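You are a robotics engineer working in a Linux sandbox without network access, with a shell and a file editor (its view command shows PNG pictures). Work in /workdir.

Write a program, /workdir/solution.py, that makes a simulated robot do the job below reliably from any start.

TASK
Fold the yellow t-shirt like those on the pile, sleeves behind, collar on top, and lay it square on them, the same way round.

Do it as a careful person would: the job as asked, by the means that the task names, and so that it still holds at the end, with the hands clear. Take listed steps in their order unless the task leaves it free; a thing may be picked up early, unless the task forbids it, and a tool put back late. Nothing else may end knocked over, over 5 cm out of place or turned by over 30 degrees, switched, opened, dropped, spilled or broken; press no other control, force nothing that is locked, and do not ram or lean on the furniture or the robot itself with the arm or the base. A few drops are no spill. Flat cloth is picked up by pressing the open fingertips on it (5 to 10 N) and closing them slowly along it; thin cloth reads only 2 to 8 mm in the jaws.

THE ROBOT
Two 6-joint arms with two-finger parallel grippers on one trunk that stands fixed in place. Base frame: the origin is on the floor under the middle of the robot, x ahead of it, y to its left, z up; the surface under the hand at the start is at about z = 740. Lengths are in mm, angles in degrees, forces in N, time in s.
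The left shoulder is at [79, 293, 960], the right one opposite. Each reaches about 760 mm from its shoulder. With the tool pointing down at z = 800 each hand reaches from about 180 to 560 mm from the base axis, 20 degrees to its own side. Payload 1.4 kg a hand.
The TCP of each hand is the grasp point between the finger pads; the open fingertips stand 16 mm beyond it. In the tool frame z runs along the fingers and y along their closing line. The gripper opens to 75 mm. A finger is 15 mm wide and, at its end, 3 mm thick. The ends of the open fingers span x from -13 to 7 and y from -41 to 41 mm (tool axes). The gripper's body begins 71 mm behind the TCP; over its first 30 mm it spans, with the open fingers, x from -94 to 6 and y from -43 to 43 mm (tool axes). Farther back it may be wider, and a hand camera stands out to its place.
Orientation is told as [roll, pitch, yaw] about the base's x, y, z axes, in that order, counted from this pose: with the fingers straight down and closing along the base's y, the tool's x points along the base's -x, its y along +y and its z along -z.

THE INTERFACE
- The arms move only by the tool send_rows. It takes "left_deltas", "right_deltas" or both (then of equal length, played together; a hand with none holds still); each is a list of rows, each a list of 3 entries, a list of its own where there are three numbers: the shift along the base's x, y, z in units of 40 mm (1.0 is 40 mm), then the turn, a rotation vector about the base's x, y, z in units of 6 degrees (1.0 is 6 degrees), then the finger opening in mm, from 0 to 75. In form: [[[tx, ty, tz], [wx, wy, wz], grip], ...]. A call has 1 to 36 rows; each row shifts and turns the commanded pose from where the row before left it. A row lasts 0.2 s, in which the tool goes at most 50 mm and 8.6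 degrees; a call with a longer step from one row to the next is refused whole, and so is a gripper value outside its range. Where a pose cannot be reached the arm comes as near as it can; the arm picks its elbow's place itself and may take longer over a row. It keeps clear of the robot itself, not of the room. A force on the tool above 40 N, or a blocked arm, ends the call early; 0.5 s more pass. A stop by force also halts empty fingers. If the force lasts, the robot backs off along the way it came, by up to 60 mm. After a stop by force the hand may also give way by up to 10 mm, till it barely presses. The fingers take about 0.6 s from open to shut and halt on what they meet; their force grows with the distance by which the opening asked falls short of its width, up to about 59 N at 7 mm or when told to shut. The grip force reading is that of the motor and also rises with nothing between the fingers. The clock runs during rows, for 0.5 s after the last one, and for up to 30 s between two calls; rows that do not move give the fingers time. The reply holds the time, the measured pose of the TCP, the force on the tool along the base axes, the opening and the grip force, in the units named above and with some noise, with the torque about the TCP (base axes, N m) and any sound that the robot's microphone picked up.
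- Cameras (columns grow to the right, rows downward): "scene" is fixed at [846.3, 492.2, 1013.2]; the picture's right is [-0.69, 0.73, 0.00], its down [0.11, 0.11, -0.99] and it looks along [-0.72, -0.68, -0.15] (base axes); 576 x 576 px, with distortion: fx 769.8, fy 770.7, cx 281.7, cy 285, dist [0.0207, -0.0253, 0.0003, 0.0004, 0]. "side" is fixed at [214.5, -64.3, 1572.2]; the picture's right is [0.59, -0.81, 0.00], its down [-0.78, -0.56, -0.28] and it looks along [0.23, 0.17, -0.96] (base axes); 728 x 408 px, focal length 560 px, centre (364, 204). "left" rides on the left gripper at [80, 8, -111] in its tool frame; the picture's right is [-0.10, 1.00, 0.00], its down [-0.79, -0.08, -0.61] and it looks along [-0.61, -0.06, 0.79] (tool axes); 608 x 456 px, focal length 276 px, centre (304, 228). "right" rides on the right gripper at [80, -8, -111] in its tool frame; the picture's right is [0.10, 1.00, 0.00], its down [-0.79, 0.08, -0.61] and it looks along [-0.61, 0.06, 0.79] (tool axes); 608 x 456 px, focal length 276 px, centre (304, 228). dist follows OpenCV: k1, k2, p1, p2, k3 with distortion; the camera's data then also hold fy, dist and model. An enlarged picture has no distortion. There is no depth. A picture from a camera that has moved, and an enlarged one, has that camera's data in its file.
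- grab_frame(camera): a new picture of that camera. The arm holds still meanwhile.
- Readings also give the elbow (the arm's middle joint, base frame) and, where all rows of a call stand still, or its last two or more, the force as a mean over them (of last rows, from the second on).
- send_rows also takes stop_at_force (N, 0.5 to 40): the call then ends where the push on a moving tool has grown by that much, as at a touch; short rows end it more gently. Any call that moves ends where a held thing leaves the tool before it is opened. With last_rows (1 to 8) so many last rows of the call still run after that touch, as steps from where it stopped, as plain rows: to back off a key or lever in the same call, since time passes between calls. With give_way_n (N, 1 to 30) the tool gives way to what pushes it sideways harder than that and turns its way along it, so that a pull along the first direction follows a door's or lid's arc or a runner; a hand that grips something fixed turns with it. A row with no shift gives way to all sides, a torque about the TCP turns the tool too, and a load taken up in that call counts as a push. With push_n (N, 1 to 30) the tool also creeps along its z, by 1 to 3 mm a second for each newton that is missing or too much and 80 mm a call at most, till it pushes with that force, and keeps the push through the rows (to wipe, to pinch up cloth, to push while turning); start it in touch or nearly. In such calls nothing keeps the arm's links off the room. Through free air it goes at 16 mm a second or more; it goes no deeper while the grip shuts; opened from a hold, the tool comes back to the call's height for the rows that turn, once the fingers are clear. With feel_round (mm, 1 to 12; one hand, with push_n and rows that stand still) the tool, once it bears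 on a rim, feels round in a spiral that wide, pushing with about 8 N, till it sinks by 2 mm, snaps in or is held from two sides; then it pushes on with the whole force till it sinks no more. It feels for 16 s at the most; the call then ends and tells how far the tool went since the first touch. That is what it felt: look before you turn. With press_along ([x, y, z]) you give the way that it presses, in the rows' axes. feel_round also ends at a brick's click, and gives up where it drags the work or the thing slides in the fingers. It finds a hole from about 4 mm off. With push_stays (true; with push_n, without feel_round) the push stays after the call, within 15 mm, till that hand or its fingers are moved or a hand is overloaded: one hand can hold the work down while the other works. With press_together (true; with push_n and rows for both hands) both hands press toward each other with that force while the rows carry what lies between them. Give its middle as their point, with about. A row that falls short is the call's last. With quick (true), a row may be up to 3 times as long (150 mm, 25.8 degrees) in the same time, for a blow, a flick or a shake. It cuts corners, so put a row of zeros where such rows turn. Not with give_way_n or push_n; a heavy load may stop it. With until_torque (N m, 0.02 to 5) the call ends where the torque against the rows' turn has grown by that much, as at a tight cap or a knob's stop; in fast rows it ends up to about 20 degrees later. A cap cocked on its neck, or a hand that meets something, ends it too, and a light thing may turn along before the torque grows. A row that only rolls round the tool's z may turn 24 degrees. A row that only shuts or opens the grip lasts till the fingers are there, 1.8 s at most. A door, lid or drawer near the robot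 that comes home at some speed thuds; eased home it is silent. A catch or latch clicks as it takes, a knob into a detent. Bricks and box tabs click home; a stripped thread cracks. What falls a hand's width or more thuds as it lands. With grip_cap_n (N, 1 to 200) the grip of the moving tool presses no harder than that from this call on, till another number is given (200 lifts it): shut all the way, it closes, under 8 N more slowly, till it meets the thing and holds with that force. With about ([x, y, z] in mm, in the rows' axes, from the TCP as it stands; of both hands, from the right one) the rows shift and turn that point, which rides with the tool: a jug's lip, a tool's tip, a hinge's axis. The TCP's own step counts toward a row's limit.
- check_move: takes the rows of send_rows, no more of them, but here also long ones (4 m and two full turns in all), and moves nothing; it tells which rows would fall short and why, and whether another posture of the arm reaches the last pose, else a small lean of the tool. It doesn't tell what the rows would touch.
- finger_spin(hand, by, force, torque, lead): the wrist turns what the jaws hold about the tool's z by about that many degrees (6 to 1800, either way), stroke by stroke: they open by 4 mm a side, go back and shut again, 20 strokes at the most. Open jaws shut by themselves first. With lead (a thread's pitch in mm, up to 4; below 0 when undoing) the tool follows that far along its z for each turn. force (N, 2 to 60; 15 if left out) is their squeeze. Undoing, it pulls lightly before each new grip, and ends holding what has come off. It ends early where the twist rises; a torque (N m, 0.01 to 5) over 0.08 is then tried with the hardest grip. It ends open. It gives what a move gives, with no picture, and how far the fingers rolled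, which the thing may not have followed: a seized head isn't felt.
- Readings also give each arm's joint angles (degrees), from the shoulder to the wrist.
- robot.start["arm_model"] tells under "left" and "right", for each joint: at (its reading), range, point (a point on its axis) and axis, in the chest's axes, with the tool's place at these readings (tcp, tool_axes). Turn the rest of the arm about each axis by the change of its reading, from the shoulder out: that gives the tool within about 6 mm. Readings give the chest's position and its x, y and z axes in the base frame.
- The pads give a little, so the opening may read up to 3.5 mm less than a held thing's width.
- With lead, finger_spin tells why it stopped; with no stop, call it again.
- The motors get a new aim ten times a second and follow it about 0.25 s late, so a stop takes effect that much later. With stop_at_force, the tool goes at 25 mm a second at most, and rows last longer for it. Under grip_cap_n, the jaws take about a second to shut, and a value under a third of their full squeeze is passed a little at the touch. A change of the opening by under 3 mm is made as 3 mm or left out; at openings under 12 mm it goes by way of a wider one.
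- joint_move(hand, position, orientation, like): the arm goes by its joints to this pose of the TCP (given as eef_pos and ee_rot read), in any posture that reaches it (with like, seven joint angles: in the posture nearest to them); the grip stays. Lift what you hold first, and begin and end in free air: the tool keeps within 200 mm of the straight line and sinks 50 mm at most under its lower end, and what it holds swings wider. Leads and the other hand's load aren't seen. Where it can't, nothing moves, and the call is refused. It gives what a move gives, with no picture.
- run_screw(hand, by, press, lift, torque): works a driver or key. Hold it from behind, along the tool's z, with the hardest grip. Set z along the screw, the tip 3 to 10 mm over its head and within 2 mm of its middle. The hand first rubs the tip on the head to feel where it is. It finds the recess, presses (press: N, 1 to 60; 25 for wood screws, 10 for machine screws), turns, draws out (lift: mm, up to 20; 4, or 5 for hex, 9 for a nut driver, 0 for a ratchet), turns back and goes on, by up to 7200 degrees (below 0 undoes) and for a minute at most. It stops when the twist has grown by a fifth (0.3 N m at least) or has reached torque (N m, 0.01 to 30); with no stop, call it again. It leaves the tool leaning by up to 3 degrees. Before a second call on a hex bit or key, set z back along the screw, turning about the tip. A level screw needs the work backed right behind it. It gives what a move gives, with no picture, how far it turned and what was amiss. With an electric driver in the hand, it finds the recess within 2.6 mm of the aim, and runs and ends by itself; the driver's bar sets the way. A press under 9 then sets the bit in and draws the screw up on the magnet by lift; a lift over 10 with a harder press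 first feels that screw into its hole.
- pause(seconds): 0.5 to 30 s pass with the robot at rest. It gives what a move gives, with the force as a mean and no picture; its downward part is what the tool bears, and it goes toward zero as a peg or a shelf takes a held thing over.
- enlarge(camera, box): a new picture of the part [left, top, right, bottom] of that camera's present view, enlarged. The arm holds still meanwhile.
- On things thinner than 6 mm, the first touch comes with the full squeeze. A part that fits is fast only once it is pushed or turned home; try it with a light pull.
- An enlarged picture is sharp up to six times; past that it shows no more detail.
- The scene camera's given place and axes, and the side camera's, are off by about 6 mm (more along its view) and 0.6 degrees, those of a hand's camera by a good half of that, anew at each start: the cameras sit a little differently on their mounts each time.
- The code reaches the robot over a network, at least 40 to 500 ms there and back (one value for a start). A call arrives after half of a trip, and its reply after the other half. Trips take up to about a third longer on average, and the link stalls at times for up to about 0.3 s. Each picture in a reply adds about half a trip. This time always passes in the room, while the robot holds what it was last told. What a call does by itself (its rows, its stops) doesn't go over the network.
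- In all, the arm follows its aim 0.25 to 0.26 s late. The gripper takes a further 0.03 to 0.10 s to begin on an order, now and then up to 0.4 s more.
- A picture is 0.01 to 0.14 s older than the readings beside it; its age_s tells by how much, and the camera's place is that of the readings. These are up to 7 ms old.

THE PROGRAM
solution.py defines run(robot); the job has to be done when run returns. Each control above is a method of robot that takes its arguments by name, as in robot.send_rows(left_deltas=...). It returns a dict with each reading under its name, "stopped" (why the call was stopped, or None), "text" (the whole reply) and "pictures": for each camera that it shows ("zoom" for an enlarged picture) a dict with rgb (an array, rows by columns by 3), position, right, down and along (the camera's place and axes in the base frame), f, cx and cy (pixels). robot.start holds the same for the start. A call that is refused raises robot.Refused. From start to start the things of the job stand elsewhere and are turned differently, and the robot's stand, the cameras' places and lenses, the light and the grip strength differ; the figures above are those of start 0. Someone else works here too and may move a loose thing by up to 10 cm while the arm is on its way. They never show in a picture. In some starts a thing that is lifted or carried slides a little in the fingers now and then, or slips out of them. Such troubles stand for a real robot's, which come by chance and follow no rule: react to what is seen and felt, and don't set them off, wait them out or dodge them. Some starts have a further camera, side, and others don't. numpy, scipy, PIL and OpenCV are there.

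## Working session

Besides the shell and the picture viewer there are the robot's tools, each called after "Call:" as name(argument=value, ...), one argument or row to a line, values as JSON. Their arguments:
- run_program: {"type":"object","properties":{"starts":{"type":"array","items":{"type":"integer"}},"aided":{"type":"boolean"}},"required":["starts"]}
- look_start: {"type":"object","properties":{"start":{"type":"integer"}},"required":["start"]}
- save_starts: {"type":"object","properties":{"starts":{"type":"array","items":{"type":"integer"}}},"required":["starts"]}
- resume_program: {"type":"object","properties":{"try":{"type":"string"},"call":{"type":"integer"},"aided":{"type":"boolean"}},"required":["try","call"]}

Start 0 reads:
clock: 0.0
left_eef_pos: [355.3, 172.5, 951.8]
left_ee_rot: [-0.3, -0.4, -0.4]
left_ft_force: [-0.1, 0.4, 0.3]
left_wrist_torque: [0.01, 0.0, -0.03]
left_finger_gap: 75.0
left_gripper_force: 0.0
left_joint angles: [20.6, 19.7, 0.0, 87.8, 72.1, 89.9, 20.2]
left_elbow: [162.1, 262.1, 1209.1]
right_eef_pos: [314.1, -104.7, 977.7]
right_ee_rot: [0.6, 0.2, 0.7]
right_ft_force: [0.3, 1.3, 0.0]
right_wrist_torque: [0.04, -0.01, -0.02]
right_finger_gap: 75.0
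right_gripper_force: 0.1
right_joint angles: [33.0, 18.5, 0.0, 83.5, 77.8, 89.3, 32.3]
right_elbow: [147.1, -242.8, 1210.0]
chest position: [-0.1, -0.1, 960.2]
chest axes: [[1.0, 0.0, 0.0], [0.0, 1.0, 0.0], [0.0, 0.0, 1.0]]
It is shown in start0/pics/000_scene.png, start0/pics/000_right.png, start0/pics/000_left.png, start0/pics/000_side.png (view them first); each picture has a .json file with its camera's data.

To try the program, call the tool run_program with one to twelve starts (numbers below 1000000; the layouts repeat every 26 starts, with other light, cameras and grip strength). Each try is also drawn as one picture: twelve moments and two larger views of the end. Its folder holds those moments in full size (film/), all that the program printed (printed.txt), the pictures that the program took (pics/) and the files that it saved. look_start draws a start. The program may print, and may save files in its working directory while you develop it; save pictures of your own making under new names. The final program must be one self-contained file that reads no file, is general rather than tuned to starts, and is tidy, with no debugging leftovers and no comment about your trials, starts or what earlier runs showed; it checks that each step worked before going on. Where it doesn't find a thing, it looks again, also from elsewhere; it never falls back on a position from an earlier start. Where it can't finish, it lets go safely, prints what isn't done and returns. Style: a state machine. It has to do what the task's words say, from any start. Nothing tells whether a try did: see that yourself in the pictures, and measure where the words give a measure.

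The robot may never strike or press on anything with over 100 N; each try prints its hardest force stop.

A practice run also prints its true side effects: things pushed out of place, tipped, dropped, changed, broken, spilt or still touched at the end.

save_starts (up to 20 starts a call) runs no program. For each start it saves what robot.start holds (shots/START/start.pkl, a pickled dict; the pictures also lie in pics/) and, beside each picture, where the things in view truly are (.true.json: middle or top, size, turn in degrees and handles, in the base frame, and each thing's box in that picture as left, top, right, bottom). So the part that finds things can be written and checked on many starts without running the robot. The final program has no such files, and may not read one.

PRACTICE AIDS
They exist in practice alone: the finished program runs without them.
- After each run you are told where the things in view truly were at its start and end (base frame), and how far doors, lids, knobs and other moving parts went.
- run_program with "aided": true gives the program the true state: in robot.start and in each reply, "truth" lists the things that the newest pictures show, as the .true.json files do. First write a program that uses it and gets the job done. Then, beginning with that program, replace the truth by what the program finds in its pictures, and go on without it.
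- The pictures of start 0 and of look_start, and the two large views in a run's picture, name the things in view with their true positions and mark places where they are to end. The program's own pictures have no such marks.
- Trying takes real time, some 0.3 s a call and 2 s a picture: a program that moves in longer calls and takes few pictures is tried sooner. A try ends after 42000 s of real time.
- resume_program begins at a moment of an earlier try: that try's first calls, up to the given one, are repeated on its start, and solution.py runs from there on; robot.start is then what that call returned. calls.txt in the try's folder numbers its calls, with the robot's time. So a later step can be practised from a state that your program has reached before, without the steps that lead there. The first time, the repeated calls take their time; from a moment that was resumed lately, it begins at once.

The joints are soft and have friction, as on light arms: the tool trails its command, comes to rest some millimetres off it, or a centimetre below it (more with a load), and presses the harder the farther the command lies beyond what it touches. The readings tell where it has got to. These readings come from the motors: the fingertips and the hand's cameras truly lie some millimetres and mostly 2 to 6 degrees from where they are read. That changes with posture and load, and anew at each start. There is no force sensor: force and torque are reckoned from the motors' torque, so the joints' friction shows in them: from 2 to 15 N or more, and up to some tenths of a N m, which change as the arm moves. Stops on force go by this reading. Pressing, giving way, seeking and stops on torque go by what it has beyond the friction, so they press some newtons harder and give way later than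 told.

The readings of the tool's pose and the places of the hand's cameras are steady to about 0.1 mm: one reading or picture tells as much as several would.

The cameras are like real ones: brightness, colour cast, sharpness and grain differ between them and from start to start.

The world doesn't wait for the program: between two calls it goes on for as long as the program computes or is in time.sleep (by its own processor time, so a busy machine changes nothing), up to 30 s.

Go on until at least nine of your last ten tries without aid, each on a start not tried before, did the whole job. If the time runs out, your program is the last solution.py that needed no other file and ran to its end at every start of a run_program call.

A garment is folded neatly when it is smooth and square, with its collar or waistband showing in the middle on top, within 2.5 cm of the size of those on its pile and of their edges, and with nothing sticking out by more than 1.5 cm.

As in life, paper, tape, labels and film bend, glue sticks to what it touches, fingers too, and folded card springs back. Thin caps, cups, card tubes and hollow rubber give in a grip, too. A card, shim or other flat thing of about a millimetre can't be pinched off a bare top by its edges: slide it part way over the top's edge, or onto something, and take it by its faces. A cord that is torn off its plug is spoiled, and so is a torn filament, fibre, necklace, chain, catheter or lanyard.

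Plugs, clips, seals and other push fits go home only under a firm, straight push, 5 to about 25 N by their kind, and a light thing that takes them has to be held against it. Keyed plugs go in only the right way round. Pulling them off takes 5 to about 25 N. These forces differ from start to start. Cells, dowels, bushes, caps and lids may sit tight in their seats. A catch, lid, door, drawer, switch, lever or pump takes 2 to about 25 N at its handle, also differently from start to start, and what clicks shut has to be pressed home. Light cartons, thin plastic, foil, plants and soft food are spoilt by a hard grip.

```bash
cd /workdir; ls -laR . | head -50; cat start0/pics/*.json; nproc; free -g; python3 -V; pip list 2>/dev/null
```

```text
.:
total 16
drwxr-xr-x  4 agent agent 4096 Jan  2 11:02 .
drwxr-xr-x 22 root  root  4096 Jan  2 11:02 ..
drwxr-xr-x  2 agent agent 4096 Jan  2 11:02 pics
drwxr-xr-x  3 agent agent 4096 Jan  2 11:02 start0

./pics:
total 8
drwxr-xr-x 2 agent agent 4096 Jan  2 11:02 .
drwxr-xr-x 4 agent agent 4096 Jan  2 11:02 ..

./start0:
total 12
drwxr-xr-x 3 agent agent 4096 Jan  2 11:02 .
drwxr-xr-x 4 agent agent 4096 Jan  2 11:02 ..
drwxr-xr-x 2 agent agent 4096 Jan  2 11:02 pics

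./start0/pics:
total 1524
drwxr-xr-x 2 agent agent   4096 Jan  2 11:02 .
drwxr-xr-x 3 agent agent   4096 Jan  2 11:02 ..
-rw-r--r-- 1 agent agent    197 Jan  1  1970 000_left.json
-rw-r--r-- 1 agent agent 333278 Jan  1  1970 000_left.png
-rw-r--r-- 1 agent agent    197 Jan  1  1970 000_right.json
-rw-r--r-- 1 agent agent 326823 Jan  1  1970 000_right.png
-rw-r--r-- 1 agent agent    274 Jan  1  1970 000_scene.json
-rw-r--r-- 1 agent agent 434137 Jan  1  1970 000_scene.png
-rw-r--r-- 1 agent agent    196 Jan  1  1970 000_side.json
-rw-r--r-- 1 agent agent 435169 Jan  1  1970 000_side.png
{"position": [273.9, 181.3, 1062.9], "right": [0.1038, 0.9946, -0.0042], "down": [0.7822, -0.0791, 0.618], "along": [0.6144, -0.0674, -0.7862], "f": 275.5, "cx": 304.0, "cy": 228.0, "age_s": 0.025}{"position": [233.9, -115.7, 1088.8], "right": [-0.1102, 0.9939, 0.0113], "down": [0.7886, 0.0806, 0.6096], "along": [0.6049, 0.0761, -0.7926], "f": 275.5, "cx": 304.0, "cy": 228.0, "age_s": 0.024}{"position": [846.3, 492.2, 1013.2], "right": [-0.6887, 0.7251, 0.0], "down": [0.1123, 0.1067, -0.9879], "along": [-0.7163, -0.6804, -0.1549], "f": 769.8, "cx": 281.7, "cy": 285.0, "fy": 770.7, "dist": [0.0207, -0.0253, 0.0003, 0.0004, 0], "model": "radial", "age_s": 0.038}{"position": [214.5, -64.3, 1572.2], "right": [0.5874, -0.8093, 0.0], "down": [-0.7758, -0.5631, -0.2847], "along": [0.2304, 0.1672, -0.9586], "f": 560.5, "cx": 364.0, "cy": 204.0, "age_s": 0.024}2
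               total        used        free      shared  buff/cache   available
Mem:               3           0           3           0           0           3
Swap:              0           0           0
Python 3.13.15
```

View /workdir/start0/pics/000_scene.png

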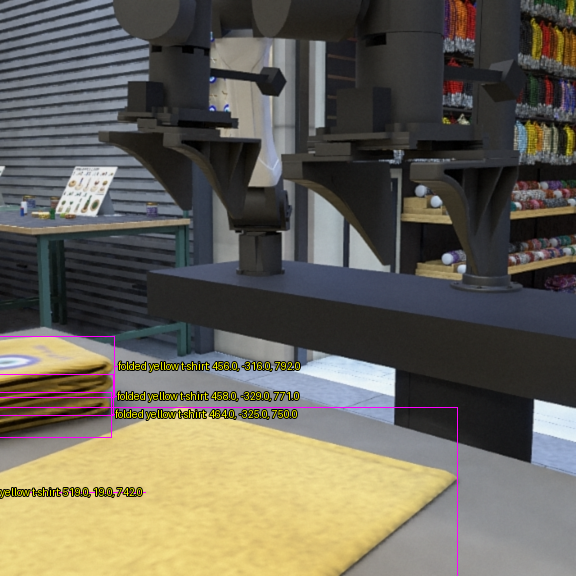

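View /workdir/start0/pics/000_side.png

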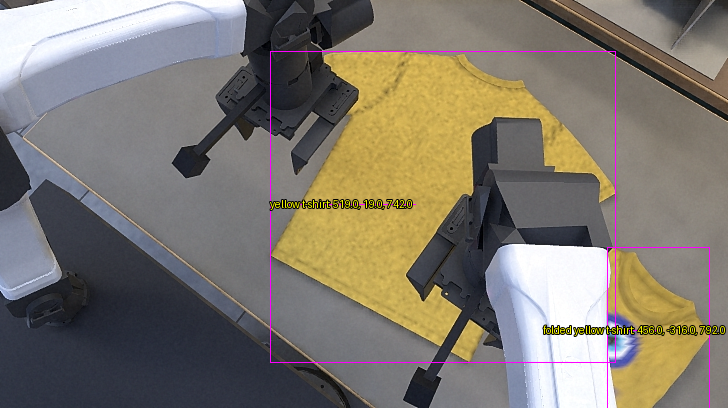

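View /workdir/start0/pics/000_left.png

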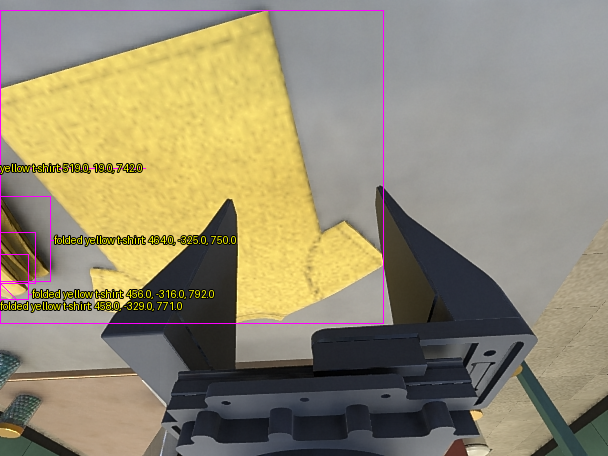

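View /workdir/start0/pics/000_right.png

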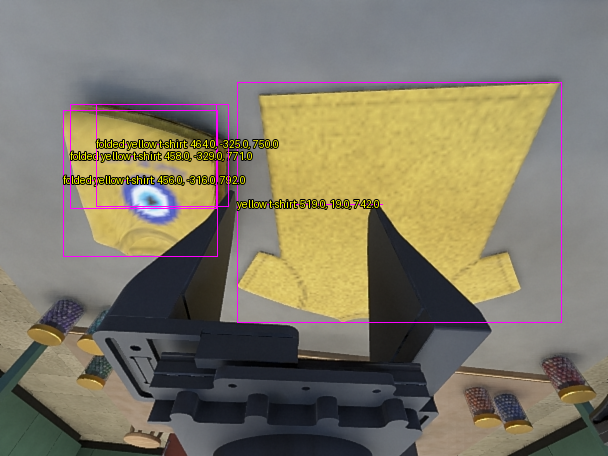

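Call:
save_starts(
  starts=[0,1,2,3,4,5,6,7,8,9,10,11,12,13,14,15,16,17,18,19],
)

```text
shots/0: start.pkl, pics/000_scene.true.json, pics/000_right.true.json, pics/000_left.true.json, pics/000_side.true.json
shots/1: start.pkl, pics/000_scene.true.json, pics/000_right.true.json, pics/000_left.true.json, pics/000_side.true.json
shots/2: start.pkl, pics/000_scene.true.json, pics/000_right.true.json, pics/000_left.true.json, pics/000_side.true.json
shots/3: start.pkl, pics/000_scene.true.json, pics/000_right.true.json, pics/000_left.true.json, pics/000_side.true.json
shots/4: start.pkl, pics/000_scene.true.json, pics/000_right.true.json, pics/000_left.true.json, pics/000_side.true.json
shots/5: start.pkl, pics/000_scene.true.json, pics/000_right.true.json, pics/000_left.true.json, pics/000_side.true.json
shots/6: start.pkl, pics/000_scene.true.json, pics/000_right.true.json, pics/000_left.true.json, pics/000_side.true.json
shots/7: start.pkl, pics/000_scene.true.json, pics/000_right.true.json, pics/000_left.true.json, pics/000_side.true.json
shots/8: start.pkl, pics/000_scene.true.json, pics/000_right.true.json, pics/000_left.true.json, pics/000_side.true.json
shots/9: start.pkl, pics/000_scene.true.json, pics/000_right.true.json, pics/000_left.true.json, pics/000_side.true.json
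shots/10: start.pkl, pics/000_scene.true.json, pics/000_right.true.json, pics/000_left.true.json, pics/000_side.true.json
shots/11: start.pkl, pics/000_scene.true.json, pics/000_right.true.json, pics/000_left.true.json, pics/000_side.true.json
shots/12: start.pkl, pics/000_scene.true.json, pics/000_right.true.json, pics/000_left.true.json, pics/000_side.true.json
shots/13: start.pkl, pics/000_scene.true.json, pics/000_right.true.json, pics/000_left.true.json, pics/000_side.true.json
shots/14: start.pkl, pics/000_scene.true.json, pics/000_right.true.json, pics/000_left.true.json, pics/000_side.true.json
shots/15: start.pkl, pics/000_scene.true.json, pics/000_right.true.json, pics/000_left.true.json, pics/000_side.true.json
shots/16: start.pkl, pics/000_scene.true.json, pics/000_right.true.json, pics/000_left.true.json, pics/000_side.true.json
shots/17: start.pkl, pics/000_scene.true.json, pics/000_right.true.json, pics/000_left.true.json, pics/000_side.true.json
shots/18: start.pkl, pics/000_scene.true.json, pics/000_right.true.json, pics/000_left.true.json, pics/000_side.true.json
shots/19: start.pkl, pics/000_scene.true.json, pics/000_right.true.json, pics/000_left.true.json, pics/000_side.true.json
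```

Call:
look_start(
  start=1,
)

```text
clock: 0.0
left_eef_pos: [351.6, 288.1, 976.1]
left_ee_rot: [0.8, -0.3, -0.3]
left_ft_force: [-0.1, 0.2, -0.4]
left_wrist_torque: [0.03, 0.04, 0.03]
left_finger_gap: 75.0
left_gripper_force: 0.1
left_joint angles: [2.5, 13.6, 0.0, 90.2, 75.9, 90.8, 2.2]
left_elbow: [141.9, 296.1, 1216.9]
right_eef_pos: [268.4, -27.3, 974.2]
right_ee_rot: [0.6, 0.4, 0.8]
right_ft_force: [-0.3, -0.3, -0.3]
right_wrist_torque: [0.0, -0.03, 0.01]
right_finger_gap: 75.0
right_gripper_force: 0.1
right_joint angles: [47.0, 22.2, 0.0, 79.4, 78.3, 89.3, 46.2]
right_elbow: [142.0, -212.2, 1204.1]
chest position: [-0.1, 0.1, 960.1]
chest axes: [[1.0, 0.0, 0.0], [0.0, 1.0, 0.0], [0.0, 0.0, 1.0]]
pictures: runs/002_start1/pics/000_scene.png, runs/002_start1/pics/000_right.png, runs/002_start1/pics/000_left.png, runs/002_start1/pics/000_side.png
```

Call:
save_starts(
  starts=[20,21,22,23,24,25,26,27,28,29,30,31,52,53],
)

```text
shots/20: start.pkl, pics/000_scene.true.json, pics/000_right.true.json, pics/000_left.true.json, pics/000_side.true.json
shots/21: start.pkl, pics/000_scene.true.json, pics/000_right.true.json, pics/000_left.true.json, pics/000_side.true.json
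shots/22: start.pkl, pics/000_scene.true.json, pics/000_right.true.json, pics/000_left.true.json, pics/000_side.true.json
shots/23: start.pkl, pics/000_scene.true.json, pics/000_right.true.json, pics/000_left.true.json, pics/000_side.true.json
shots/24: start.pkl, pics/000_scene.true.json, pics/000_right.true.json, pics/000_left.true.json, pics/000_side.true.json
shots/25: start.pkl, pics/000_scene.true.json, pics/000_right.true.json, pics/000_left.true.json, pics/000_side.true.json
shots/26: start.pkl, pics/000_scene.true.json, pics/000_right.true.json, pics/000_left.true.json, pics/000_side.true.json
shots/27: start.pkl, pics/000_scene.true.json, pics/000_right.true.json, pics/000_left.true.json, pics/000_side.true.json
shots/28: start.pkl, pics/000_scene.true.json, pics/000_right.true.json, pics/000_left.true.json, pics/000_side.true.json
shots/29: start.pkl, pics/000_scene.true.json, pics/000_right.true.json, pics/000_left.true.json, pics/000_side.true.json
shots/30: start.pkl, pics/000_scene.true.json, pics/000_right.true.json, pics/000_left.true.json, pics/000_side.true.json
shots/31: start.pkl, pics/000_scene.true.json, pics/000_right.true.json, pics/000_left.true.json, pics/000_side.true.json
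shots/52: start.pkl, pics/000_scene.true.json, pics/000_right.true.json, pics/000_left.true.json, pics/000_side.true.json
shots/53: start.pkl, pics/000_scene.true.json, pics/000_right.true.json, pics/000_left.true.json, pics/000_side.true.json
```

```bash
cd /workdir; ls shots/0 shots/0/pics; cat shots/0/pics/000_side.true.json; echo; python3 -c "
import pickle,numpy as np
s=pickle.load(open('shots/0/start.pkl','rb'))
for k,v in s.items():
    if k=='pictures':
        for c,p in v.items(): print(c,{a:(b if a!='rgb' else (b.shape,b.dtype)) for a,b in p.items()})
    else: print(k,':',v)
"; python3 -c "
import numpy,scipy,cv2,PIL;print(numpy.__version__,scipy.__version__,cv2.__version__,PIL.__version__)"; which gcc g++ cc; python3 -c "import matplotlib"
```

```text
shots/0:
pics
start.pkl

shots/0/pics:
000_left.json
000_left.png
000_left.true.json
000_right.json
000_right.png
000_right.true.json
000_scene.json
000_scene.png
000_scene.true.json
000_side.json
000_side.png
000_side.true.json
{"time_s": 0.0, "things": [{"name": "yellow t-shirt", "centre": [519.0, 19.0, 742.0], "corners": [[266.0, 151.0, 742.0], [313.0, -179.0, 742.0], [668.0, -215.0, 743.0], [597.0, 285.0, 743.0]], "top_z": 748.0, "own_corners": [[313.0, -179.0, 742.0], [266.0, 151.0, 742.0], [597.0, 285.0, 743.0], [668.0, -215.0, 743.0]], "lies_open": 1.0, "neck": [720.0, 47.0, 742.0], "box": [270, 51, 615, 362]}, {"name": "folded yellow t-shirt", "centre": [456.0, -316.0, 792.0], "size": [189.0, 229.0, 21.0], "yaw": -99.0, "tilt": 0, "foot_top_z": [782.0, 802.0], "box": [607, 247, 709, 408]}, {"name": "folded yellow t-shirt", "centre": [458.0, -329.0, 771.0], "size": [189.0, 229.0, 21.0], "yaw": -98.0, "tilt": 0, "foot_top_z": [758.0, 783.0]}, {"name": "folded yellow t-shirt", "centre": [464.0, -325.0, 750.0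], "size": [189.0, 229.0, 21.0], "yaw": -100.0, "tilt": 0, "foot_top_z": [738.0, 762.0]}]}
stopped : None
text : clock: 0.0
left_eef_pos: [355.3, 172.5, 951.8]
left_ee_rot: [-0.3, -0.4, -0.4]
left_ft_force: [-0.1, 0.4, 0.3]
left_wrist_torque: [0.01, 0.0, -0.03]
left_finger_gap: 75.0
left_gripper_force: 0.0
left_joint angles: [20.6, 19.7, 0.0, 87.8, 72.1, 89.9, 20.2]
left_elbow: [162.1, 262.1, 1209.1]
right_eef_pos: [314.1, -104.7, 977.7]
right_ee_rot: [0.6, 0.2, 0.7]
right_ft_force: [0.3, 1.3, 0.0]
right_wrist_torque: [0.04, -0.01, -0.02]
right_finger_gap: 75.0
right_gripper_force: 0.1
right_joint angles: [33.0, 18.5, 0.0, 83.5, 77.8, 89.3, 32.3]
right_elbow: [147.1, -242.8, 1210.0]
chest position: [-0.1, -0.1, 960.2]
chest axes: [[1.0, 0.0, 0.0], [0.0, 1.0, 0.0], [0.0, 0.0, 1.0]]
clock : 0.0
left_eef_pos : [355.3, 172.5, 951.8]
left_ee_rot : [-0.3, -0.4, -0.4]
left_ft_force : [-0.1, 0.4, 0.3]
left_wrist_torque : [0.01, 0.0, -0.03]
left_finger_gap : 75.0
left_gripper_force : 0.0
left_joint angles : [20.6, 19.7, 0.0, 87.8, 72.1, 89.9, 20.2]
left_elbow : [162.1, 262.1, 1209.1]
right_eef_pos : [314.1, -104.7, 977.7]
right_ee_rot : [0.6, 0.2, 0.7]
right_ft_force : [0.3, 1.3, 0.0]
right_wrist_torque : [0.04, -0.01, -0.02]
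right_finger_gap : 75.0
right_gripper_force : 0.1
right_joint angles : [33.0, 18.5, 0.0, 83.5, 77.8, 89.3, 32.3]
right_elbow : [147.1, -242.8, 1210.0]
chest position : [-0.1, -0.1, 960.2]
chest axes : [[1.0, 0.0, 0.0], [0.0, 1.0, 0.0], [0.0, 0.0, 1.0]]
scene {'position': array([ 846.3,  492.2, 1013.2]), 'right': array([-0.6887,  0.7251,  0.    ]), 'down': array([ 0.1123,  0.1067, -0.9879]), 'along': array([-0.7163, -0.6804, -0.1549]), 'f': 769.8, 'cx': 281.7, 'cy': 285.0, 'fy': 770.7, 'dist': array([ 0.0207, -0.0253,  0.0003,  0.0004,  0.    ]), 'model': 'radial', 'age_s': 0.038, 'rgb': ((576, 576, 3), dtype('uint8'))}
right {'position': array([ 233.9, -115.7, 1088.8]), 'right': array([-0.1102,  0.9939,  0.0113]), 'down': array([0.7886, 0.0806, 0.6096]), 'along': array([ 0.6049,  0.0761, -0.7926]), 'f': 275.5, 'cx': 304.0, 'cy': 228.0, 'age_s': 0.024, 'rgb': ((456, 608, 3), dtype('uint8'))}
left {'position': array([ 273.9,  181.3, 1062.9]), 'right': array([ 0.1038,  0.9946, -0.0042]), 'down': array([ 0.7822, -0.0791,  0.618 ]), 'along': array([ 0.6144, -0.0674, -0.7862]), 'f': 275.5, 'cx': 304.0, 'cy': 228.0, 'age_s': 0.025, 'rgb': ((456, 608, 3), dtype('uint8'))}
side {'position': array([ 214.5,  -64.3, 1572.2]), 'right': array([ 0.5874, -0.8093,  0.    ]), 'down': array([-0.7758, -0.5631, -0.2847]), 'along': array([ 0.2304,  0.1672, -0.9586]), 'f': 560.5, 'cx': 364.0, 'cy': 204.0, 'age_s': 0.024, 'rgb': ((408, 728, 3), dtype('uint8'))}
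arm_model : {'left': {'at': [20.57, 19.66, 0.0, 87.78, 72.1, 89.85, 20.16], 'range': [[-148.0, 173.0], [-88.0, 118.0], [0.0, 0.0], [2.0, 175.0], [-88.0, 88.0], [2.0, 178.0], [-118.0, 118.0]], 'point': [[60.0, 300.0, -40.9], [78.7, 292.9, 0.0], [78.7, 292.9, 0.0], [161.9, 261.7, 248.6], [397.6, 173.3, 232.4], [435.1, 159.2, 158.7], [398.3, 172.9, 123.1]], 'axis': [[0.0, 0.0, -1.0], [0.3514, 0.9362, 0.0], [0.0, 0.0, 0.0], [0.3514, 0.9362, 0.0], [0.3514, 0.9362, 0.0], [0.9362, -0.3513, 0.008], [-0.0066, 0.0052, 1.0]], 'slides': [False, False, False, False, False, False, False], 'tcp': [355.2, 172.6, -8.2], 'tool_axes': [[-1.0, 0.0072, -0.0067], [0.0072, 1.0, -0.0051], [0.0066, -0.0052, -1.0]]}, 'right': {'at': [32.97, 18.55, 0.0, 83.49, 77.84, 89.34, 32.3], 'range': [[-148.0, 173.0], [-88.0, 118.0], [0.0, 0.0], [2.0, 175.0], [-88.0, 88.0], [2.0, 178.0], [-118.0, 118.0]], 'point': [[60.0, -300.0, -40.9], [76.8, -289.1, 0.0], [76.8, -289.1, 0.0], [147.2, -243.4, 250.3], [358.7, -106.2, 257.9], [392.0, -84.6, 184.0], [358.7, -105.7, 148.6]], 'axis': [[0.0, 0.0, 1.0], [-0.5443, 0.8389, 0.0], [0.0, 0.0, 0.0], [-0.5443, 0.8389, 0.0], [-0.5443, 0.8389, 0.0], [-0.8389, -0.5443, -0.0021], [-0.0045, 0.0108, -0.9999]], 'slides': [False, False, False, False, False, False, False], 'tcp': [314.1, -104.8, 17.8], 'tool_axes': [[-0.9999, -0.0118, 0.0044], [-0.0118, 0.9999, 0.0108], [-0.0045, 0.0108, -0.9999]]}}
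2.3.5 1.16.1 4.12.0 12.3.0which: no gcc in (/usr/local/sbin:/usr/local/bin:/usr/sbin:/usr/bin:/sbin:/bin)
which: no g++ in (/usr/local/sbin:/usr/local/bin:/usr/sbin:/usr/bin:/sbin:/bin)
which: no cc in (/usr/local/sbin:/usr/local/bin:/usr/sbin:/usr/bin:/sbin:/bin)
Traceback (most recent call last):
  File "<string>", line 1, in <module>
    import matplotlib
ModuleNotFoundError: No module named 'matplotlib'
```

```bash
cd /workdir; mkdir -p dev; cat > dev/survey.py <<'E'
import pickle,json,glob,numpy as np,cv2
for s in list(range(32))+[52,53]:
    st=pickle.load(open(f'shots/{s}/start.pkl','rb'))
    things={}
    for f in glob.glob(f'shots/{s}/pics/*.true.json'):
        for t in json.load(open(f))['things']:
            things[(t['name'],tuple(t['centre']))]=t
    print('==',s,list(st['pictures']),st['left_eef_pos'],st['right_eef_pos'],st['chest position'])
    for t in things.values():
        if 'corners' in t:
            c=np.array(t['own_corners']);n=np.array(t['neck'])
            h=(c[0]+c[1])/2;d=n-h
            print('  ',t['name'],t['centre'],'hemw %.0f span %.0f len %.0f ang %.0f'%(np.linalg.norm(c[0]-c[1]),np.linalg.norm(c[2]-c[3]),np.linalg.norm(d),np.degrees(np.arctan2(d[1],d[0]))),'hem',h,'neck',n,t['lies_open'],t['top_z'])
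        else: print('  ',t['name'],t['centre'],t.get('size'),t.get('yaw'),t.get('foot_top_z'))
E
python3 dev/survey.py
```

```text
== 0 ['scene', 'right', 'left', 'side'] [355.3, 172.5, 951.8] [314.1, -104.7, 977.7] [-0.1, -0.1, 960.2]
   yellow t-shirt [519.0, 19.0, 742.0] hemw 333 span 505 len 435 ang 8 hem [289.5 -14.  742. ] neck [720.  47. 742.] 1.0 748.0
   folded yellow t-shirt [456.0, -316.0, 792.0] [189.0, 229.0, 21.0] -99.0 [782.0, 802.0]
   folded yellow t-shirt [458.0, -329.0, 771.0] [189.0, 229.0, 21.0] -98.0 [758.0, 783.0]
   folded yellow t-shirt [464.0, -325.0, 750.0] [189.0, 229.0, 21.0] -100.0 [738.0, 762.0]
== 1 ['scene', 'right', 'left', 'side'] [351.6, 288.1, 976.1] [268.4, -27.3, 974.2] [-0.1, 0.1, 960.1]
   yellow t-shirt [446.0, 55.0, 742.0] hemw 333 span 505 len 434 ang 4 hem [215.  40. 742.] neck [648.  69. 742.] 1.0 748.0
   folded yellow t-shirt [297.0, -369.0, 792.0] [189.0, 229.0, 21.0] -99.0 [782.0, 802.0]
   folded yellow t-shirt [299.0, -382.0, 771.0] [189.0, 229.0, 21.0] -98.0 [758.0, 783.0]
   folded yellow t-shirt [305.0, -378.0, 750.0] [189.0, 229.0, 21.0] -101.0 [738.0, 762.0]
== 2 ['scene', 'right', 'left', 'side'] [305.4, 249.9, 1026.5] [260.3, -73.5, 997.1] [-0.1, 0.0, 960.0]
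   yellow t-shirt [498.0, 139.0, 742.0] hemw 333 span 505 len 435 ang 15 hem [273.5  80.5 742. ] neck [694. 190. 742.] 1.0 748.0
== 3 ['scene', 'right', 'left', 'side'] [308.1, 122.2, 951.9] [337.1, -203.5, 951.3] [0.0, -0.1, 960.0]
   yellow t-shirt [415.0, -22.0, 742.0] hemw 333 span 505 len 434 ang -5 hem [184.  -2. 742.] neck [617. -38. 742.] 1.0 748.0
   folded yellow t-shirt [382.0, -492.0, 792.0] [189.0, 229.0, 21.0] -72.0 [782.0, 802.0]
   folded yellow t-shirt [388.0, -497.0, 771.0] [189.0, 229.0, 21.0] -71.0 [758.0, 783.0]
   folded yellow t-shirt [391.0, -488.0, 750.0] [189.0, 229.0, 21.0] -73.0 [738.0, 762.0]
== 4 ['scene', 'right', 'left', 'side'] [354.8, 171.2, 951.7] [315.3, -102.3, 951.7] [-0.1, 0.0, 959.9]
   yellow t-shirt [430.0, 33.0, 742.0] hemw 333 span 505 len 435 ang 1 hem [198.5  28.5 742. ] neck [633.  37. 742.] 1.0 748.0
   folded yellow t-shirt [444.0, -409.0, 792.0] [189.0, 229.0, 21.0] -104.0 [782.0, 802.0]
   folded yellow t-shirt [445.0, -422.0, 771.0] [189.0, 229.0, 21.0] -103.0 [758.0, 783.0]
   folded yellow t-shirt [451.0, -415.0, 750.0] [189.0, 229.0, 21.0] -106.0 [738.0, 762.0]
== 5 ['scene', 'right', 'left', 'side'] [285.7, 174.3, 994.6] [312.5, -114.0, 951.3] [-0.0, -0.1, 960.1]
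   yellow t-shirt [464.0, 90.0, 742.0] hemw 333 span 505 len 434 ang -3 hem [233. 104. 742.] neck [666.  78. 742.] 1.0 748.0
   folded yellow t-shirt [368.0, -347.0, 792.0] [189.0, 229.0, 21.0] -96.0 [782.0, 802.0]
   folded yellow t-shirt [370.0, -358.0, 771.0] [189.0, 229.0, 21.0] -95.0 [758.0, 783.0]
   folded yellow t-shirt [376.0, -354.0, 750.0] [189.0, 229.0, 21.0] -98.0 [738.0, 762.0]
== 6 ['scene', 'right', 'left', 'side'] [306.6, 249.8, 949.8] [269.3, -44.6, 951.1] [0.1, 0.2, 959.7]
   yellow t-shirt [476.0, 107.0, 742.0] hemw 333 span 505 len 434 ang 16 hem [253.   43.5 742. ] neck [671. 162. 742.] 1.0 750.0
   folded yellow t-shirt [318.0, -292.0, 792.0] [189.0, 229.0, 21.0] -79.0 [782.0, 802.0]
   folded yellow t-shirt [325.0, -293.0, 771.0] [189.0, 229.0, 21.0] -78.0 [758.0, 783.0]
   folded yellow t-shirt [329.0, -286.0, 750.0] [189.0, 229.0, 21.0] -81.0 [738.0, 762.0]
== 7 ['scene', 'right', 'left', 'side'] [256.7, 89.7, 1008.5] [291.3, -162.2, 981.8] [-0.1, 0.1, 959.9]
   yellow t-shirt [489.0, -36.0, 742.0] hemw 333 span 505 len 435 ang -6 hem [258.5 -11.5 742. ] neck [691. -57. 742.] 1.0 748.0
   folded yellow t-shirt [344.0, -413.0, 792.0] [189.0, 229.0, 21.0] -75.0 [782.0, 802.0]
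   folded yellow t-shirt [351.0, -417.0, 771.0] [189.0, 229.0, 21.0] -74.0 [758.0, 783.0]
   folded yellow t-shirt [355.0, -407.0, 750.0] [189.0, 229.0, 21.0] -77.0 [738.0, 762.0]
== 8 ['scene', 'right', 'left', 'side'] [336.4, 208.7, 972.5] [320.8, -81.3, 951.9] [0.1, 0.1, 960.0]
   yellow t-shirt [476.0, 73.0, 742.0] hemw 333 span 505 len 434 ang 19 hem [257.5  -4.  742. ] neck [667. 141. 742.] 1.0 748.0
   folded yellow t-shirt [367.0, -401.0, 792.0] [189.0, 229.0, 21.0] -103.0 [782.0, 802.0]
   folded yellow t-shirt [368.0, -414.0, 771.0] [189.0, 229.0, 21.0] -102.0 [758.0, 783.0]
   folded yellow t-shirt [374.0, -408.0, 750.0] [189.0, 229.0, 21.0] -105.0 [738.0, 762.0]
== 9 ['scene', 'right', 'left', 'side'] [367.4, 262.5, 951.5] [319.0, -94.9, 951.8] [-0.1, 0.0, 960.1]
   yellow t-shirt [453.0, 81.0, 742.0] hemw 334 span 505 len 434 ang 19 hem [234.    5.5 742. ] neck [644. 148. 742.] 1.0 748.0
   folded yellow t-shirt [415.0, -348.0, 792.0] [189.0, 229.0, 21.0] -107.0 [782.0, 802.0]
   folded yellow t-shirt [415.0, -359.0, 771.0] [189.0, 229.0, 21.0] -106.0 [758.0, 783.0]
   folded yellow t-shirt [422.0, -353.0, 750.0] [189.0, 229.0, 21.0] -108.0 [738.0, 762.0]
== 10 ['scene', 'right', 'left', 'side'] [358.7, 167.5, 951.6] [315.7, -103.2, 951.9] [0.1, 0.1, 960.1]
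   yellow t-shirt [490.0, 60.0, 742.0] hemw 333 span 505 len 434 ang 18 hem [270.5 -13.  742. ] neck [682. 124. 742.] 1.0 748.0
   folded yellow t-shirt [399.0, -400.0, 792.0] [189.0, 229.0, 21.0] -95.0 [782.0, 802.0]
   folded yellow t-shirt [402.0, -410.0, 771.0] [189.0, 229.0, 21.0] -94.0 [758.0, 783.0]
   folded yellow t-shirt [407.0, -407.0, 750.0] [189.0, 229.0, 21.0] -97.0 [738.0, 762.0]
== 11 ['scene', 'right', 'left', 'side'] [333.4, 212.3, 950.9] [268.1, -52.0, 1000.9] [0.2, 0.1, 960.0]
   yellow t-shirt [465.0, 112.0, 742.0] hemw 333 span 505 len 434 ang -19 hem [245. 186. 742.] neck [657.  48. 742.] 1.0 748.0
   folded yellow t-shirt [384.0, -370.0, 792.0] [189.0, 229.0, 21.0] -81.0 [782.0, 802.0]
   folded yellow t-shirt [390.0, -371.0, 771.0] [189.0, 229.0, 21.0] -79.0 [758.0, 783.0]
   folded yellow t-shirt [395.0, -364.0, 750.0] [189.0, 229.0, 21.0] -82.0 [738.0, 762.0]
== 12 ['scene', 'right', 'left', 'side'] [263.0, 80.8, 992.4] [301.2, -140.2, 998.5] [0.1, -0.1, 960.0]
   yellow t-shirt [498.0, -28.0, 742.0] hemw 333 span 504 len 434 ang -19 hem [278.  46. 742.] neck [690. -92. 742.] 1.0 748.0
   folded yellow t-shirt [357.0, -496.0, 792.0] [189.0, 229.0, 21.0] -101.0 [782.0, 802.0]
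   folded yellow t-shirt [358.0, -511.0, 771.0] [189.0, 229.0, 21.0] -100.0 [758.0, 783.0]
   folded yellow t-shirt [365.0, -505.0, 750.0] [189.0, 229.0, 21.0] -102.0 [738.0, 762.0]
== 13 ['scene', 'right', 'left', 'side'] [346.3, 190.8, 951.1] [321.8, -77.8, 951.8] [-0.1, 0.0, 960.0]
   yellow t-shirt [487.0, 62.0, 742.0] hemw 333 span 505 len 434 ang -9 hem [258.5  97.5 742. ] neck [687.  31. 742.] 1.0 748.0
   folded yellow t-shirt [371.0, -384.0, 792.0] [189.0, 229.0, 21.0] -90.0 [782.0, 802.0]
   folded yellow t-shirt [377.0, -390.0, 771.0] [189.0, 229.0, 21.0] -88.0 [758.0, 783.0]
   folded yellow t-shirt [380.0, -386.0, 750.0] [189.0, 229.0, 21.0] -91.0 [738.0, 762.0]
== 14 ['scene', 'right', 'left', 'side'] [332.2, 213.1, 951.1] [268.1, -34.8, 952.0] [0.1, -0.0, 960.1]
   yellow t-shirt [513.0, 156.0, 742.0] hemw 333 span 504 len 435 ang 6 hem [282.5 132.5 742. ] neck [715. 176. 742.] 1.0 748.0
   folded yellow t-shirt [519.0, -360.0, 792.0] [189.0, 229.0, 21.0] -97.0 [782.0, 802.0]
   folded yellow t-shirt [522.0, -372.0, 771.0] [189.0, 229.0, 21.0] -95.0 [758.0, 783.0]
   folded yellow t-shirt [528.0, -368.0, 750.0] [189.0, 229.0, 21.0] -98.0 [738.0, 762.0]
== 15 ['scene', 'right', 'left', 'side'] [355.3, 173.7, 952.4] [353.3, -173.8, 951.4] [-0.1, 0.0, 960.0]
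   yellow t-shirt [441.0, -20.0, 742.0] hemw 333 span 505 len 435 ang -6 hem [210.5   4.5 742. ] neck [643. -41. 742.] 1.0 750.0
   folded yellow t-shirt [388.0, -470.0, 792.0] [189.0, 229.0, 21.0] -91.0 [782.0, 802.0]
   folded yellow t-shirt [393.0, -477.0, 771.0] [189.0, 229.0, 21.0] -90.0 [758.0, 783.0]
   folded yellow t-shirt [397.0, -473.0, 750.0] [189.0, 229.0, 21.0] -92.0 [738.0, 762.0]
== 16 ['scene', 'right', 'left', 'side'] [333.4, 211.8, 949.6] [306.8, -125.7, 951.3] [-0.1, -0.0, 959.8]
   yellow t-shirt [520.0, 83.0, 742.0] hemw 333 span 505 len 434 ang -3 hem [289.   93.5 742. ] neck [723.  73. 742.] 1.0 749.0
   folded yellow t-shirt [421.0, -392.0, 792.0] [189.0, 229.0, 21.0] -121.0 [782.0, 802.0]
   folded yellow t-shirt [418.0, -396.0, 771.0] [189.0, 229.0, 21.0] -120.0 [758.0, 783.0]
   folded yellow t-shirt [426.0, -394.0, 750.0] [189.0, 229.0, 21.0] -122.0 [738.0, 762.0]
== 17 ['scene', 'right', 'left', 'side'] [297.3, 147.7, 1002.5] [308.1, -122.6, 951.4] [-0.1, -0.0, 960.0]
   yellow t-shirt [503.0, 83.0, 742.0] hemw 333 span 505 len 434 ang 5 hem [272.5  63.  742. ] neck [705. 100. 742.] 1.0 749.0
   folded yellow t-shirt [433.0, -355.0, 792.0] [189.0, 229.0, 21.0] -112.0 [782.0, 802.0]
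   folded yellow t-shirt [432.0, -362.0, 771.0] [189.0, 229.0, 21.0] -111.0 [758.0, 783.0]
   folded yellow t-shirt [439.0, -357.0, 750.0] [189.0, 229.0, 21.0] -114.0 [738.0, 762.0]
== 18 ['scene', 'right', 'left', 'side'] [331.6, 216.2, 983.3] [322.0, -83.8, 951.8] [-0.0, -0.0, 960.0]
   yellow t-shirt [536.0, 106.0, 742.0] hemw 333 span 504 len 434 ang 3 hem [305.  92. 742.] neck [738. 118. 742.] 1.0 748.0
   folded yellow t-shirt [435.0, -304.0, 792.0] [189.0, 229.0, 21.0] -106.0 [782.0, 802.0]
   folded yellow t-shirt [435.0, -315.0, 771.0] [189.0, 229.0, 21.0] -105.0 [758.0, 783.0]
   folded yellow t-shirt [442.0, -309.0, 750.0] [189.0, 229.0, 21.0] -108.0 [738.0, 762.0]
== 19 ['scene', 'right', 'left', 'side'] [270.3, 30.0, 952.3] [318.8, -230.6, 972.8] [0.0, -0.0, 960.0]
   yellow t-shirt [496.0, -42.0, 742.0] hemw 332 span 504 len 435 ang -8 hem [267.   -8.5 742. ] neck [697. -71. 742.] 1.0 749.0
   folded yellow t-shirt [491.0, -580.0, 792.0] [189.0, 229.0, 21.0] -74.0 [782.0, 802.0]
   folded yellow t-shirt [497.0, -584.0, 771.0] [189.0, 229.0, 21.0] -73.0 [758.0, 783.0]
== 20 ['scene', 'right', 'left', 'side'] [302.2, 141.6, 1015.1] [255.8, -88.7, 990.3] [-0.0, 0.1, 960.0]
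   yellow t-shirt [455.0, 21.0, 742.0] hemw 333 span 505 len 434 ang 2 hem [224.   13.5 742. ] neck [658.  29. 742.] 1.0 749.0
   folded yellow t-shirt [406.0, -447.0, 792.0] [189.0, 229.0, 21.0] -90.0 [782.0, 802.0]
== 21 ['scene', 'right', 'left', 'side'] [266.1, 51.1, 952.8] [310.6, -243.6, 994.2] [-0.1, 0.1, 960.1]
   yellow t-shirt [533.0, -136.0, 742.0] hemw 333 span 504 len 434 ang -1 hem [ 302.  -132.5  742. ] neck [ 736. -140.  742.] 1.0 749.0
   folded yellow t-shirt [405.0, -557.0, 792.0] [189.0, 229.0, 21.0] -96.0 [782.0, 802.0]
   folded yellow t-shirt [408.0, -568.0, 771.0] [189.0, 229.0, 21.0] -95.0 [758.0, 783.0]
   folded yellow t-shirt [414.0, -564.0, 750.0] [189.0, 229.0, 21.0] -98.0 [738.0, 762.0]
== 22 ['scene', 'right', 'left', 'side'] [312.4, 104.9, 951.0] [253.6, -94.8, 1017.9] [-0.1, 0.1, 960.0]
   yellow t-shirt [418.0, 44.0, 742.0] hemw 333 span 505 len 435 ang 3 hem [187.   30.5 742. ] neck [621.  55. 742.] 1.0 748.0
== 23 ['scene', 'right', 'left', 'side'] [270.9, 36.6, 952.0] [349.9, -292.0, 951.5] [-0.0, 0.1, 959.9]
   yellow t-shirt [487.0, -98.0, 742.0] hemw 332 span 505 len 434 ang -7 hem [257. -70. 742.] neck [ 688. -122.  742.] 1.0 748.0
   folded yellow t-shirt [507.0, -489.0, 792.0] [189.0, 229.0, 21.0] -118.0 [782.0, 802.0]
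   folded yellow t-shirt [504.0, -492.0, 771.0] [189.0, 229.0, 21.0] -117.0 [758.0, 783.0]
   folded yellow t-shirt [512.0, -490.0, 750.0] [189.0, 229.0, 21.0] -120.0 [738.0, 762.0]
== 24 ['scene', 'right', 'left', 'side'] [292.0, 162.5, 998.4] [322.6, -81.6, 951.3] [0.1, -0.1, 960.0]
   yellow t-shirt [505.0, 106.0, 742.0] hemw 333 span 504 len 435 ang 6 hem [274.5  82.5 742. ] neck [707. 126. 742.] 1.0 748.0
   folded yellow t-shirt [475.0, -348.0, 792.0] [189.0, 229.0, 21.0] -101.0 [782.0, 802.0]
   folded yellow t-shirt [477.0, -363.0, 771.0] [189.0, 229.0, 21.0] -100.0 [758.0, 783.0]
   folded yellow t-shirt [483.0, -356.0, 750.0] [189.0, 229.0, 21.0] -102.0 [738.0, 762.0]
== 25 ['scene', 'right', 'left', 'side'] [334.4, 212.0, 950.6] [311.0, -115.6, 952.3] [-0.1, -0.1, 959.9]
   yellow t-shirt [540.0, 103.0, 742.0] hemw 333 span 504 len 434 ang -2 hem [309.  112.5 742. ] neck [743.  94. 742.] 1.0 748.0
   folded yellow t-shirt [492.0, -352.0, 792.0] [189.0, 229.0, 21.0] -91.0 [782.0, 802.0]
   folded yellow t-shirt [497.0, -359.0, 771.0] [189.0, 229.0, 21.0] -90.0 [758.0, 783.0]
   folded yellow t-shirt [501.0, -355.0, 750.0] [189.0, 229.0, 21.0] -93.0 [738.0, 762.0]
== 26 ['scene', 'right', 'left', 'side'] [288.9, 166.4, 993.7] [307.9, -123.5, 1003.1] [-0.0, -0.1, 960.0]
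   yellow t-shirt [519.0, 19.0, 742.0] hemw 333 span 505 len 435 ang 8 hem [289.5 -14.  742. ] neck [720.  47. 742.] 1.0 748.0
   folded yellow t-shirt [456.0, -316.0, 792.0] [189.0, 229.0, 21.0] -99.0 [782.0, 802.0]
   folded yellow t-shirt [458.0, -329.0, 771.0] [189.0, 229.0, 21.0] -98.0 [758.0, 783.0]
   folded yellow t-shirt [464.0, -325.0, 750.0] [189.0, 229.0, 21.0] -100.0 [738.0, 762.0]
== 27 ['scene', 'right', 'left', 'side'] [331.4, 284.5, 998.5] [263.0, -61.9, 1003.3] [0.0, 0.2, 960.0]
   yellow t-shirt [446.0, 56.0, 742.0] hemw 333 span 505 len 434 ang 4 hem [215.  40. 742.] neck [648.  69. 742.] 1.0 748.0
   folded yellow t-shirt [297.0, -368.0, 792.0] [189.0, 229.0, 21.0] -99.0 [782.0, 802.0]
   folded yellow t-shirt [299.0, -382.0, 771.0] [189.0, 229.0, 21.0] -98.0 [758.0, 783.0]
   folded yellow t-shirt [305.0, -378.0, 750.0] [189.0, 229.0, 21.0] -101.0 [738.0, 762.0]
== 28 ['scene', 'right', 'left', 'side'] [320.9, 232.0, 995.1] [267.2, -54.9, 950.9] [-0.0, 0.0, 960.2]
   yellow t-shirt [498.0, 139.0, 742.0] hemw 333 span 505 len 434 ang 14 hem [273.5  80.5 742. ] neck [694. 189. 742.] 1.0 748.0
   folded yellow t-shirt [540.0, -360.0, 792.0] [189.0, 229.0, 21.0] -93.0 [782.0, 802.0]
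   folded yellow t-shirt [544.0, -369.0, 771.0] [189.0, 229.0, 21.0] -91.0 [758.0, 783.0]
== 29 ['scene', 'right', 'left', 'side'] [318.1, 92.7, 952.5] [352.0, -176.0, 951.5] [-0.2, -0.0, 959.9]
   yellow t-shirt [415.0, -22.0, 742.0] hemw 333 span 505 len 434 ang -5 hem [184.  -2. 742.] neck [617. -38. 742.] 1.0 748.0
   folded yellow t-shirt [382.0, -492.0, 792.0] [189.0, 229.0, 21.0] -72.0 [782.0, 802.0]
   folded yellow t-shirt [388.0, -497.0, 771.0] [189.0, 229.0, 21.0] -71.0 [758.0, 783.0]
   folded yellow t-shirt [391.0, -488.0, 750.0] [189.0, 229.0, 21.0] -73.0 [738.0, 762.0]
== 30 ['scene', 'right', 'left', 'side'] [297.9, 149.2, 1003.5] [259.1, -83.6, 996.0] [0.1, 0.0, 960.0]
   yellow t-shirt [430.0, 33.0, 742.0] hemw 333 span 505 len 435 ang 1 hem [198.5  28.5 742. ] neck [633.  37. 742.] 1.0 748.0
   folded yellow t-shirt [444.0, -409.0, 792.0] [189.0, 229.0, 21.0] -104.0 [782.0, 802.0]
   folded yellow t-shirt [445.0, -422.0, 771.0] [189.0, 229.0, 21.0] -103.0 [758.0, 783.0]
== 31 ['scene', 'right', 'left', 'side'] [336.8, 206.5, 950.8] [266.2, -62.6, 986.0] [0.2, -0.1, 960.1]
   yellow t-shirt [464.0, 90.0, 742.0] hemw 333 span 505 len 434 ang -3 hem [233. 104. 742.] neck [666.  78. 742.] 1.0 748.0
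   folded yellow t-shirt [368.0, -347.0, 792.0] [189.0, 229.0, 21.0] -96.0 [782.0, 802.0]
   folded yellow t-shirt [370.0, -358.0, 771.0] [189.0, 229.0, 21.0] -95.0 [758.0, 783.0]
   folded yellow t-shirt [376.0, -354.0, 750.0] [189.0, 229.0, 21.0] -98.0 [738.0, 762.0]
== 52 ['scene', 'right', 'left', 'side'] [286.1, 171.7, 991.0] [307.7, -122.9, 951.3] [0.1, 0.1, 960.0]
   yellow t-shirt [519.0, 19.0, 742.0] hemw 333 span 505 len 435 ang 8 hem [289.5 -14.  742. ] neck [720.  47. 742.] 1.0 748.0
   folded yellow t-shirt [456.0, -316.0, 792.0] [189.0, 229.0, 21.0] -99.0 [782.0, 802.0]
   folded yellow t-shirt [458.0, -329.0, 771.0] [189.0, 229.0, 21.0] -98.0 [758.0, 783.0]
   folded yellow t-shirt [464.0, -325.0, 750.0] [189.0, 229.0, 21.0] -100.0 [738.0, 762.0]
== 53 ['scene', 'right', 'left', 'side'] [320.2, 234.8, 986.4] [270.2, -27.3, 951.8] [0.1, 0.0, 960.0]
   yellow t-shirt [446.0, 56.0, 742.0] hemw 333 span 505 len 434 ang 4 hem [215.  40. 742.] neck [648.  69. 742.] 1.0 748.0
   folded yellow t-shirt [297.0, -368.0, 792.0] [189.0, 229.0, 21.0] -99.0 [782.0, 802.0]
   folded yellow t-shirt [299.0, -382.0, 771.0] [189.0, 229.0, 21.0] -98.0 [758.0, 783.0]
   folded yellow t-shirt [305.0, -378.0, 750.0] [189.0, 229.0, 21.0] -101.0 [738.0, 762.0]
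```

```bash
cd /workdir; cat > dev/mont.py <<'E'
import pickle,json,glob,numpy as np,cv2,sys
def mont(ims,cols,scale=1.0):
    ims=[cv2.resize(i,None,fx=scale,fy=scale,interpolation=cv2.INTER_AREA) for i in ims]
    h=max(i.shape[0] for i in ims);w=max(i.shape[1] for i in ims)
    rows=(len(ims)+cols-1)//cols
    o=np.zeros((rows*h,cols*w,3),np.uint8)
    for k,i in enumerate(ims):
        o[k//cols*h:k//cols*h+i.shape[0],k%cols*w:k%cols*w+i.shape[1]]=i
    return o
if __name__=='__main__':
  for cam in ['side','right','scene']:
    ims=[]
    for s in range(1,21):
        st=pickle.load(open(f'shots/{s}/start.pkl','rb'))
        im=st['pictures'][cam]['rgb'][:,:,::-1].copy()
        cv2.putText(im,str(s),(10,40),0,1.4,(0,0,255),3)
        ims.append(im)
    cv2.imwrite(f'dev/m_{cam}.jpg',mont(ims,4 if cam!='scene' else 5,0.6))
E
python3 dev/mont.py
```

```text
(no output)
```

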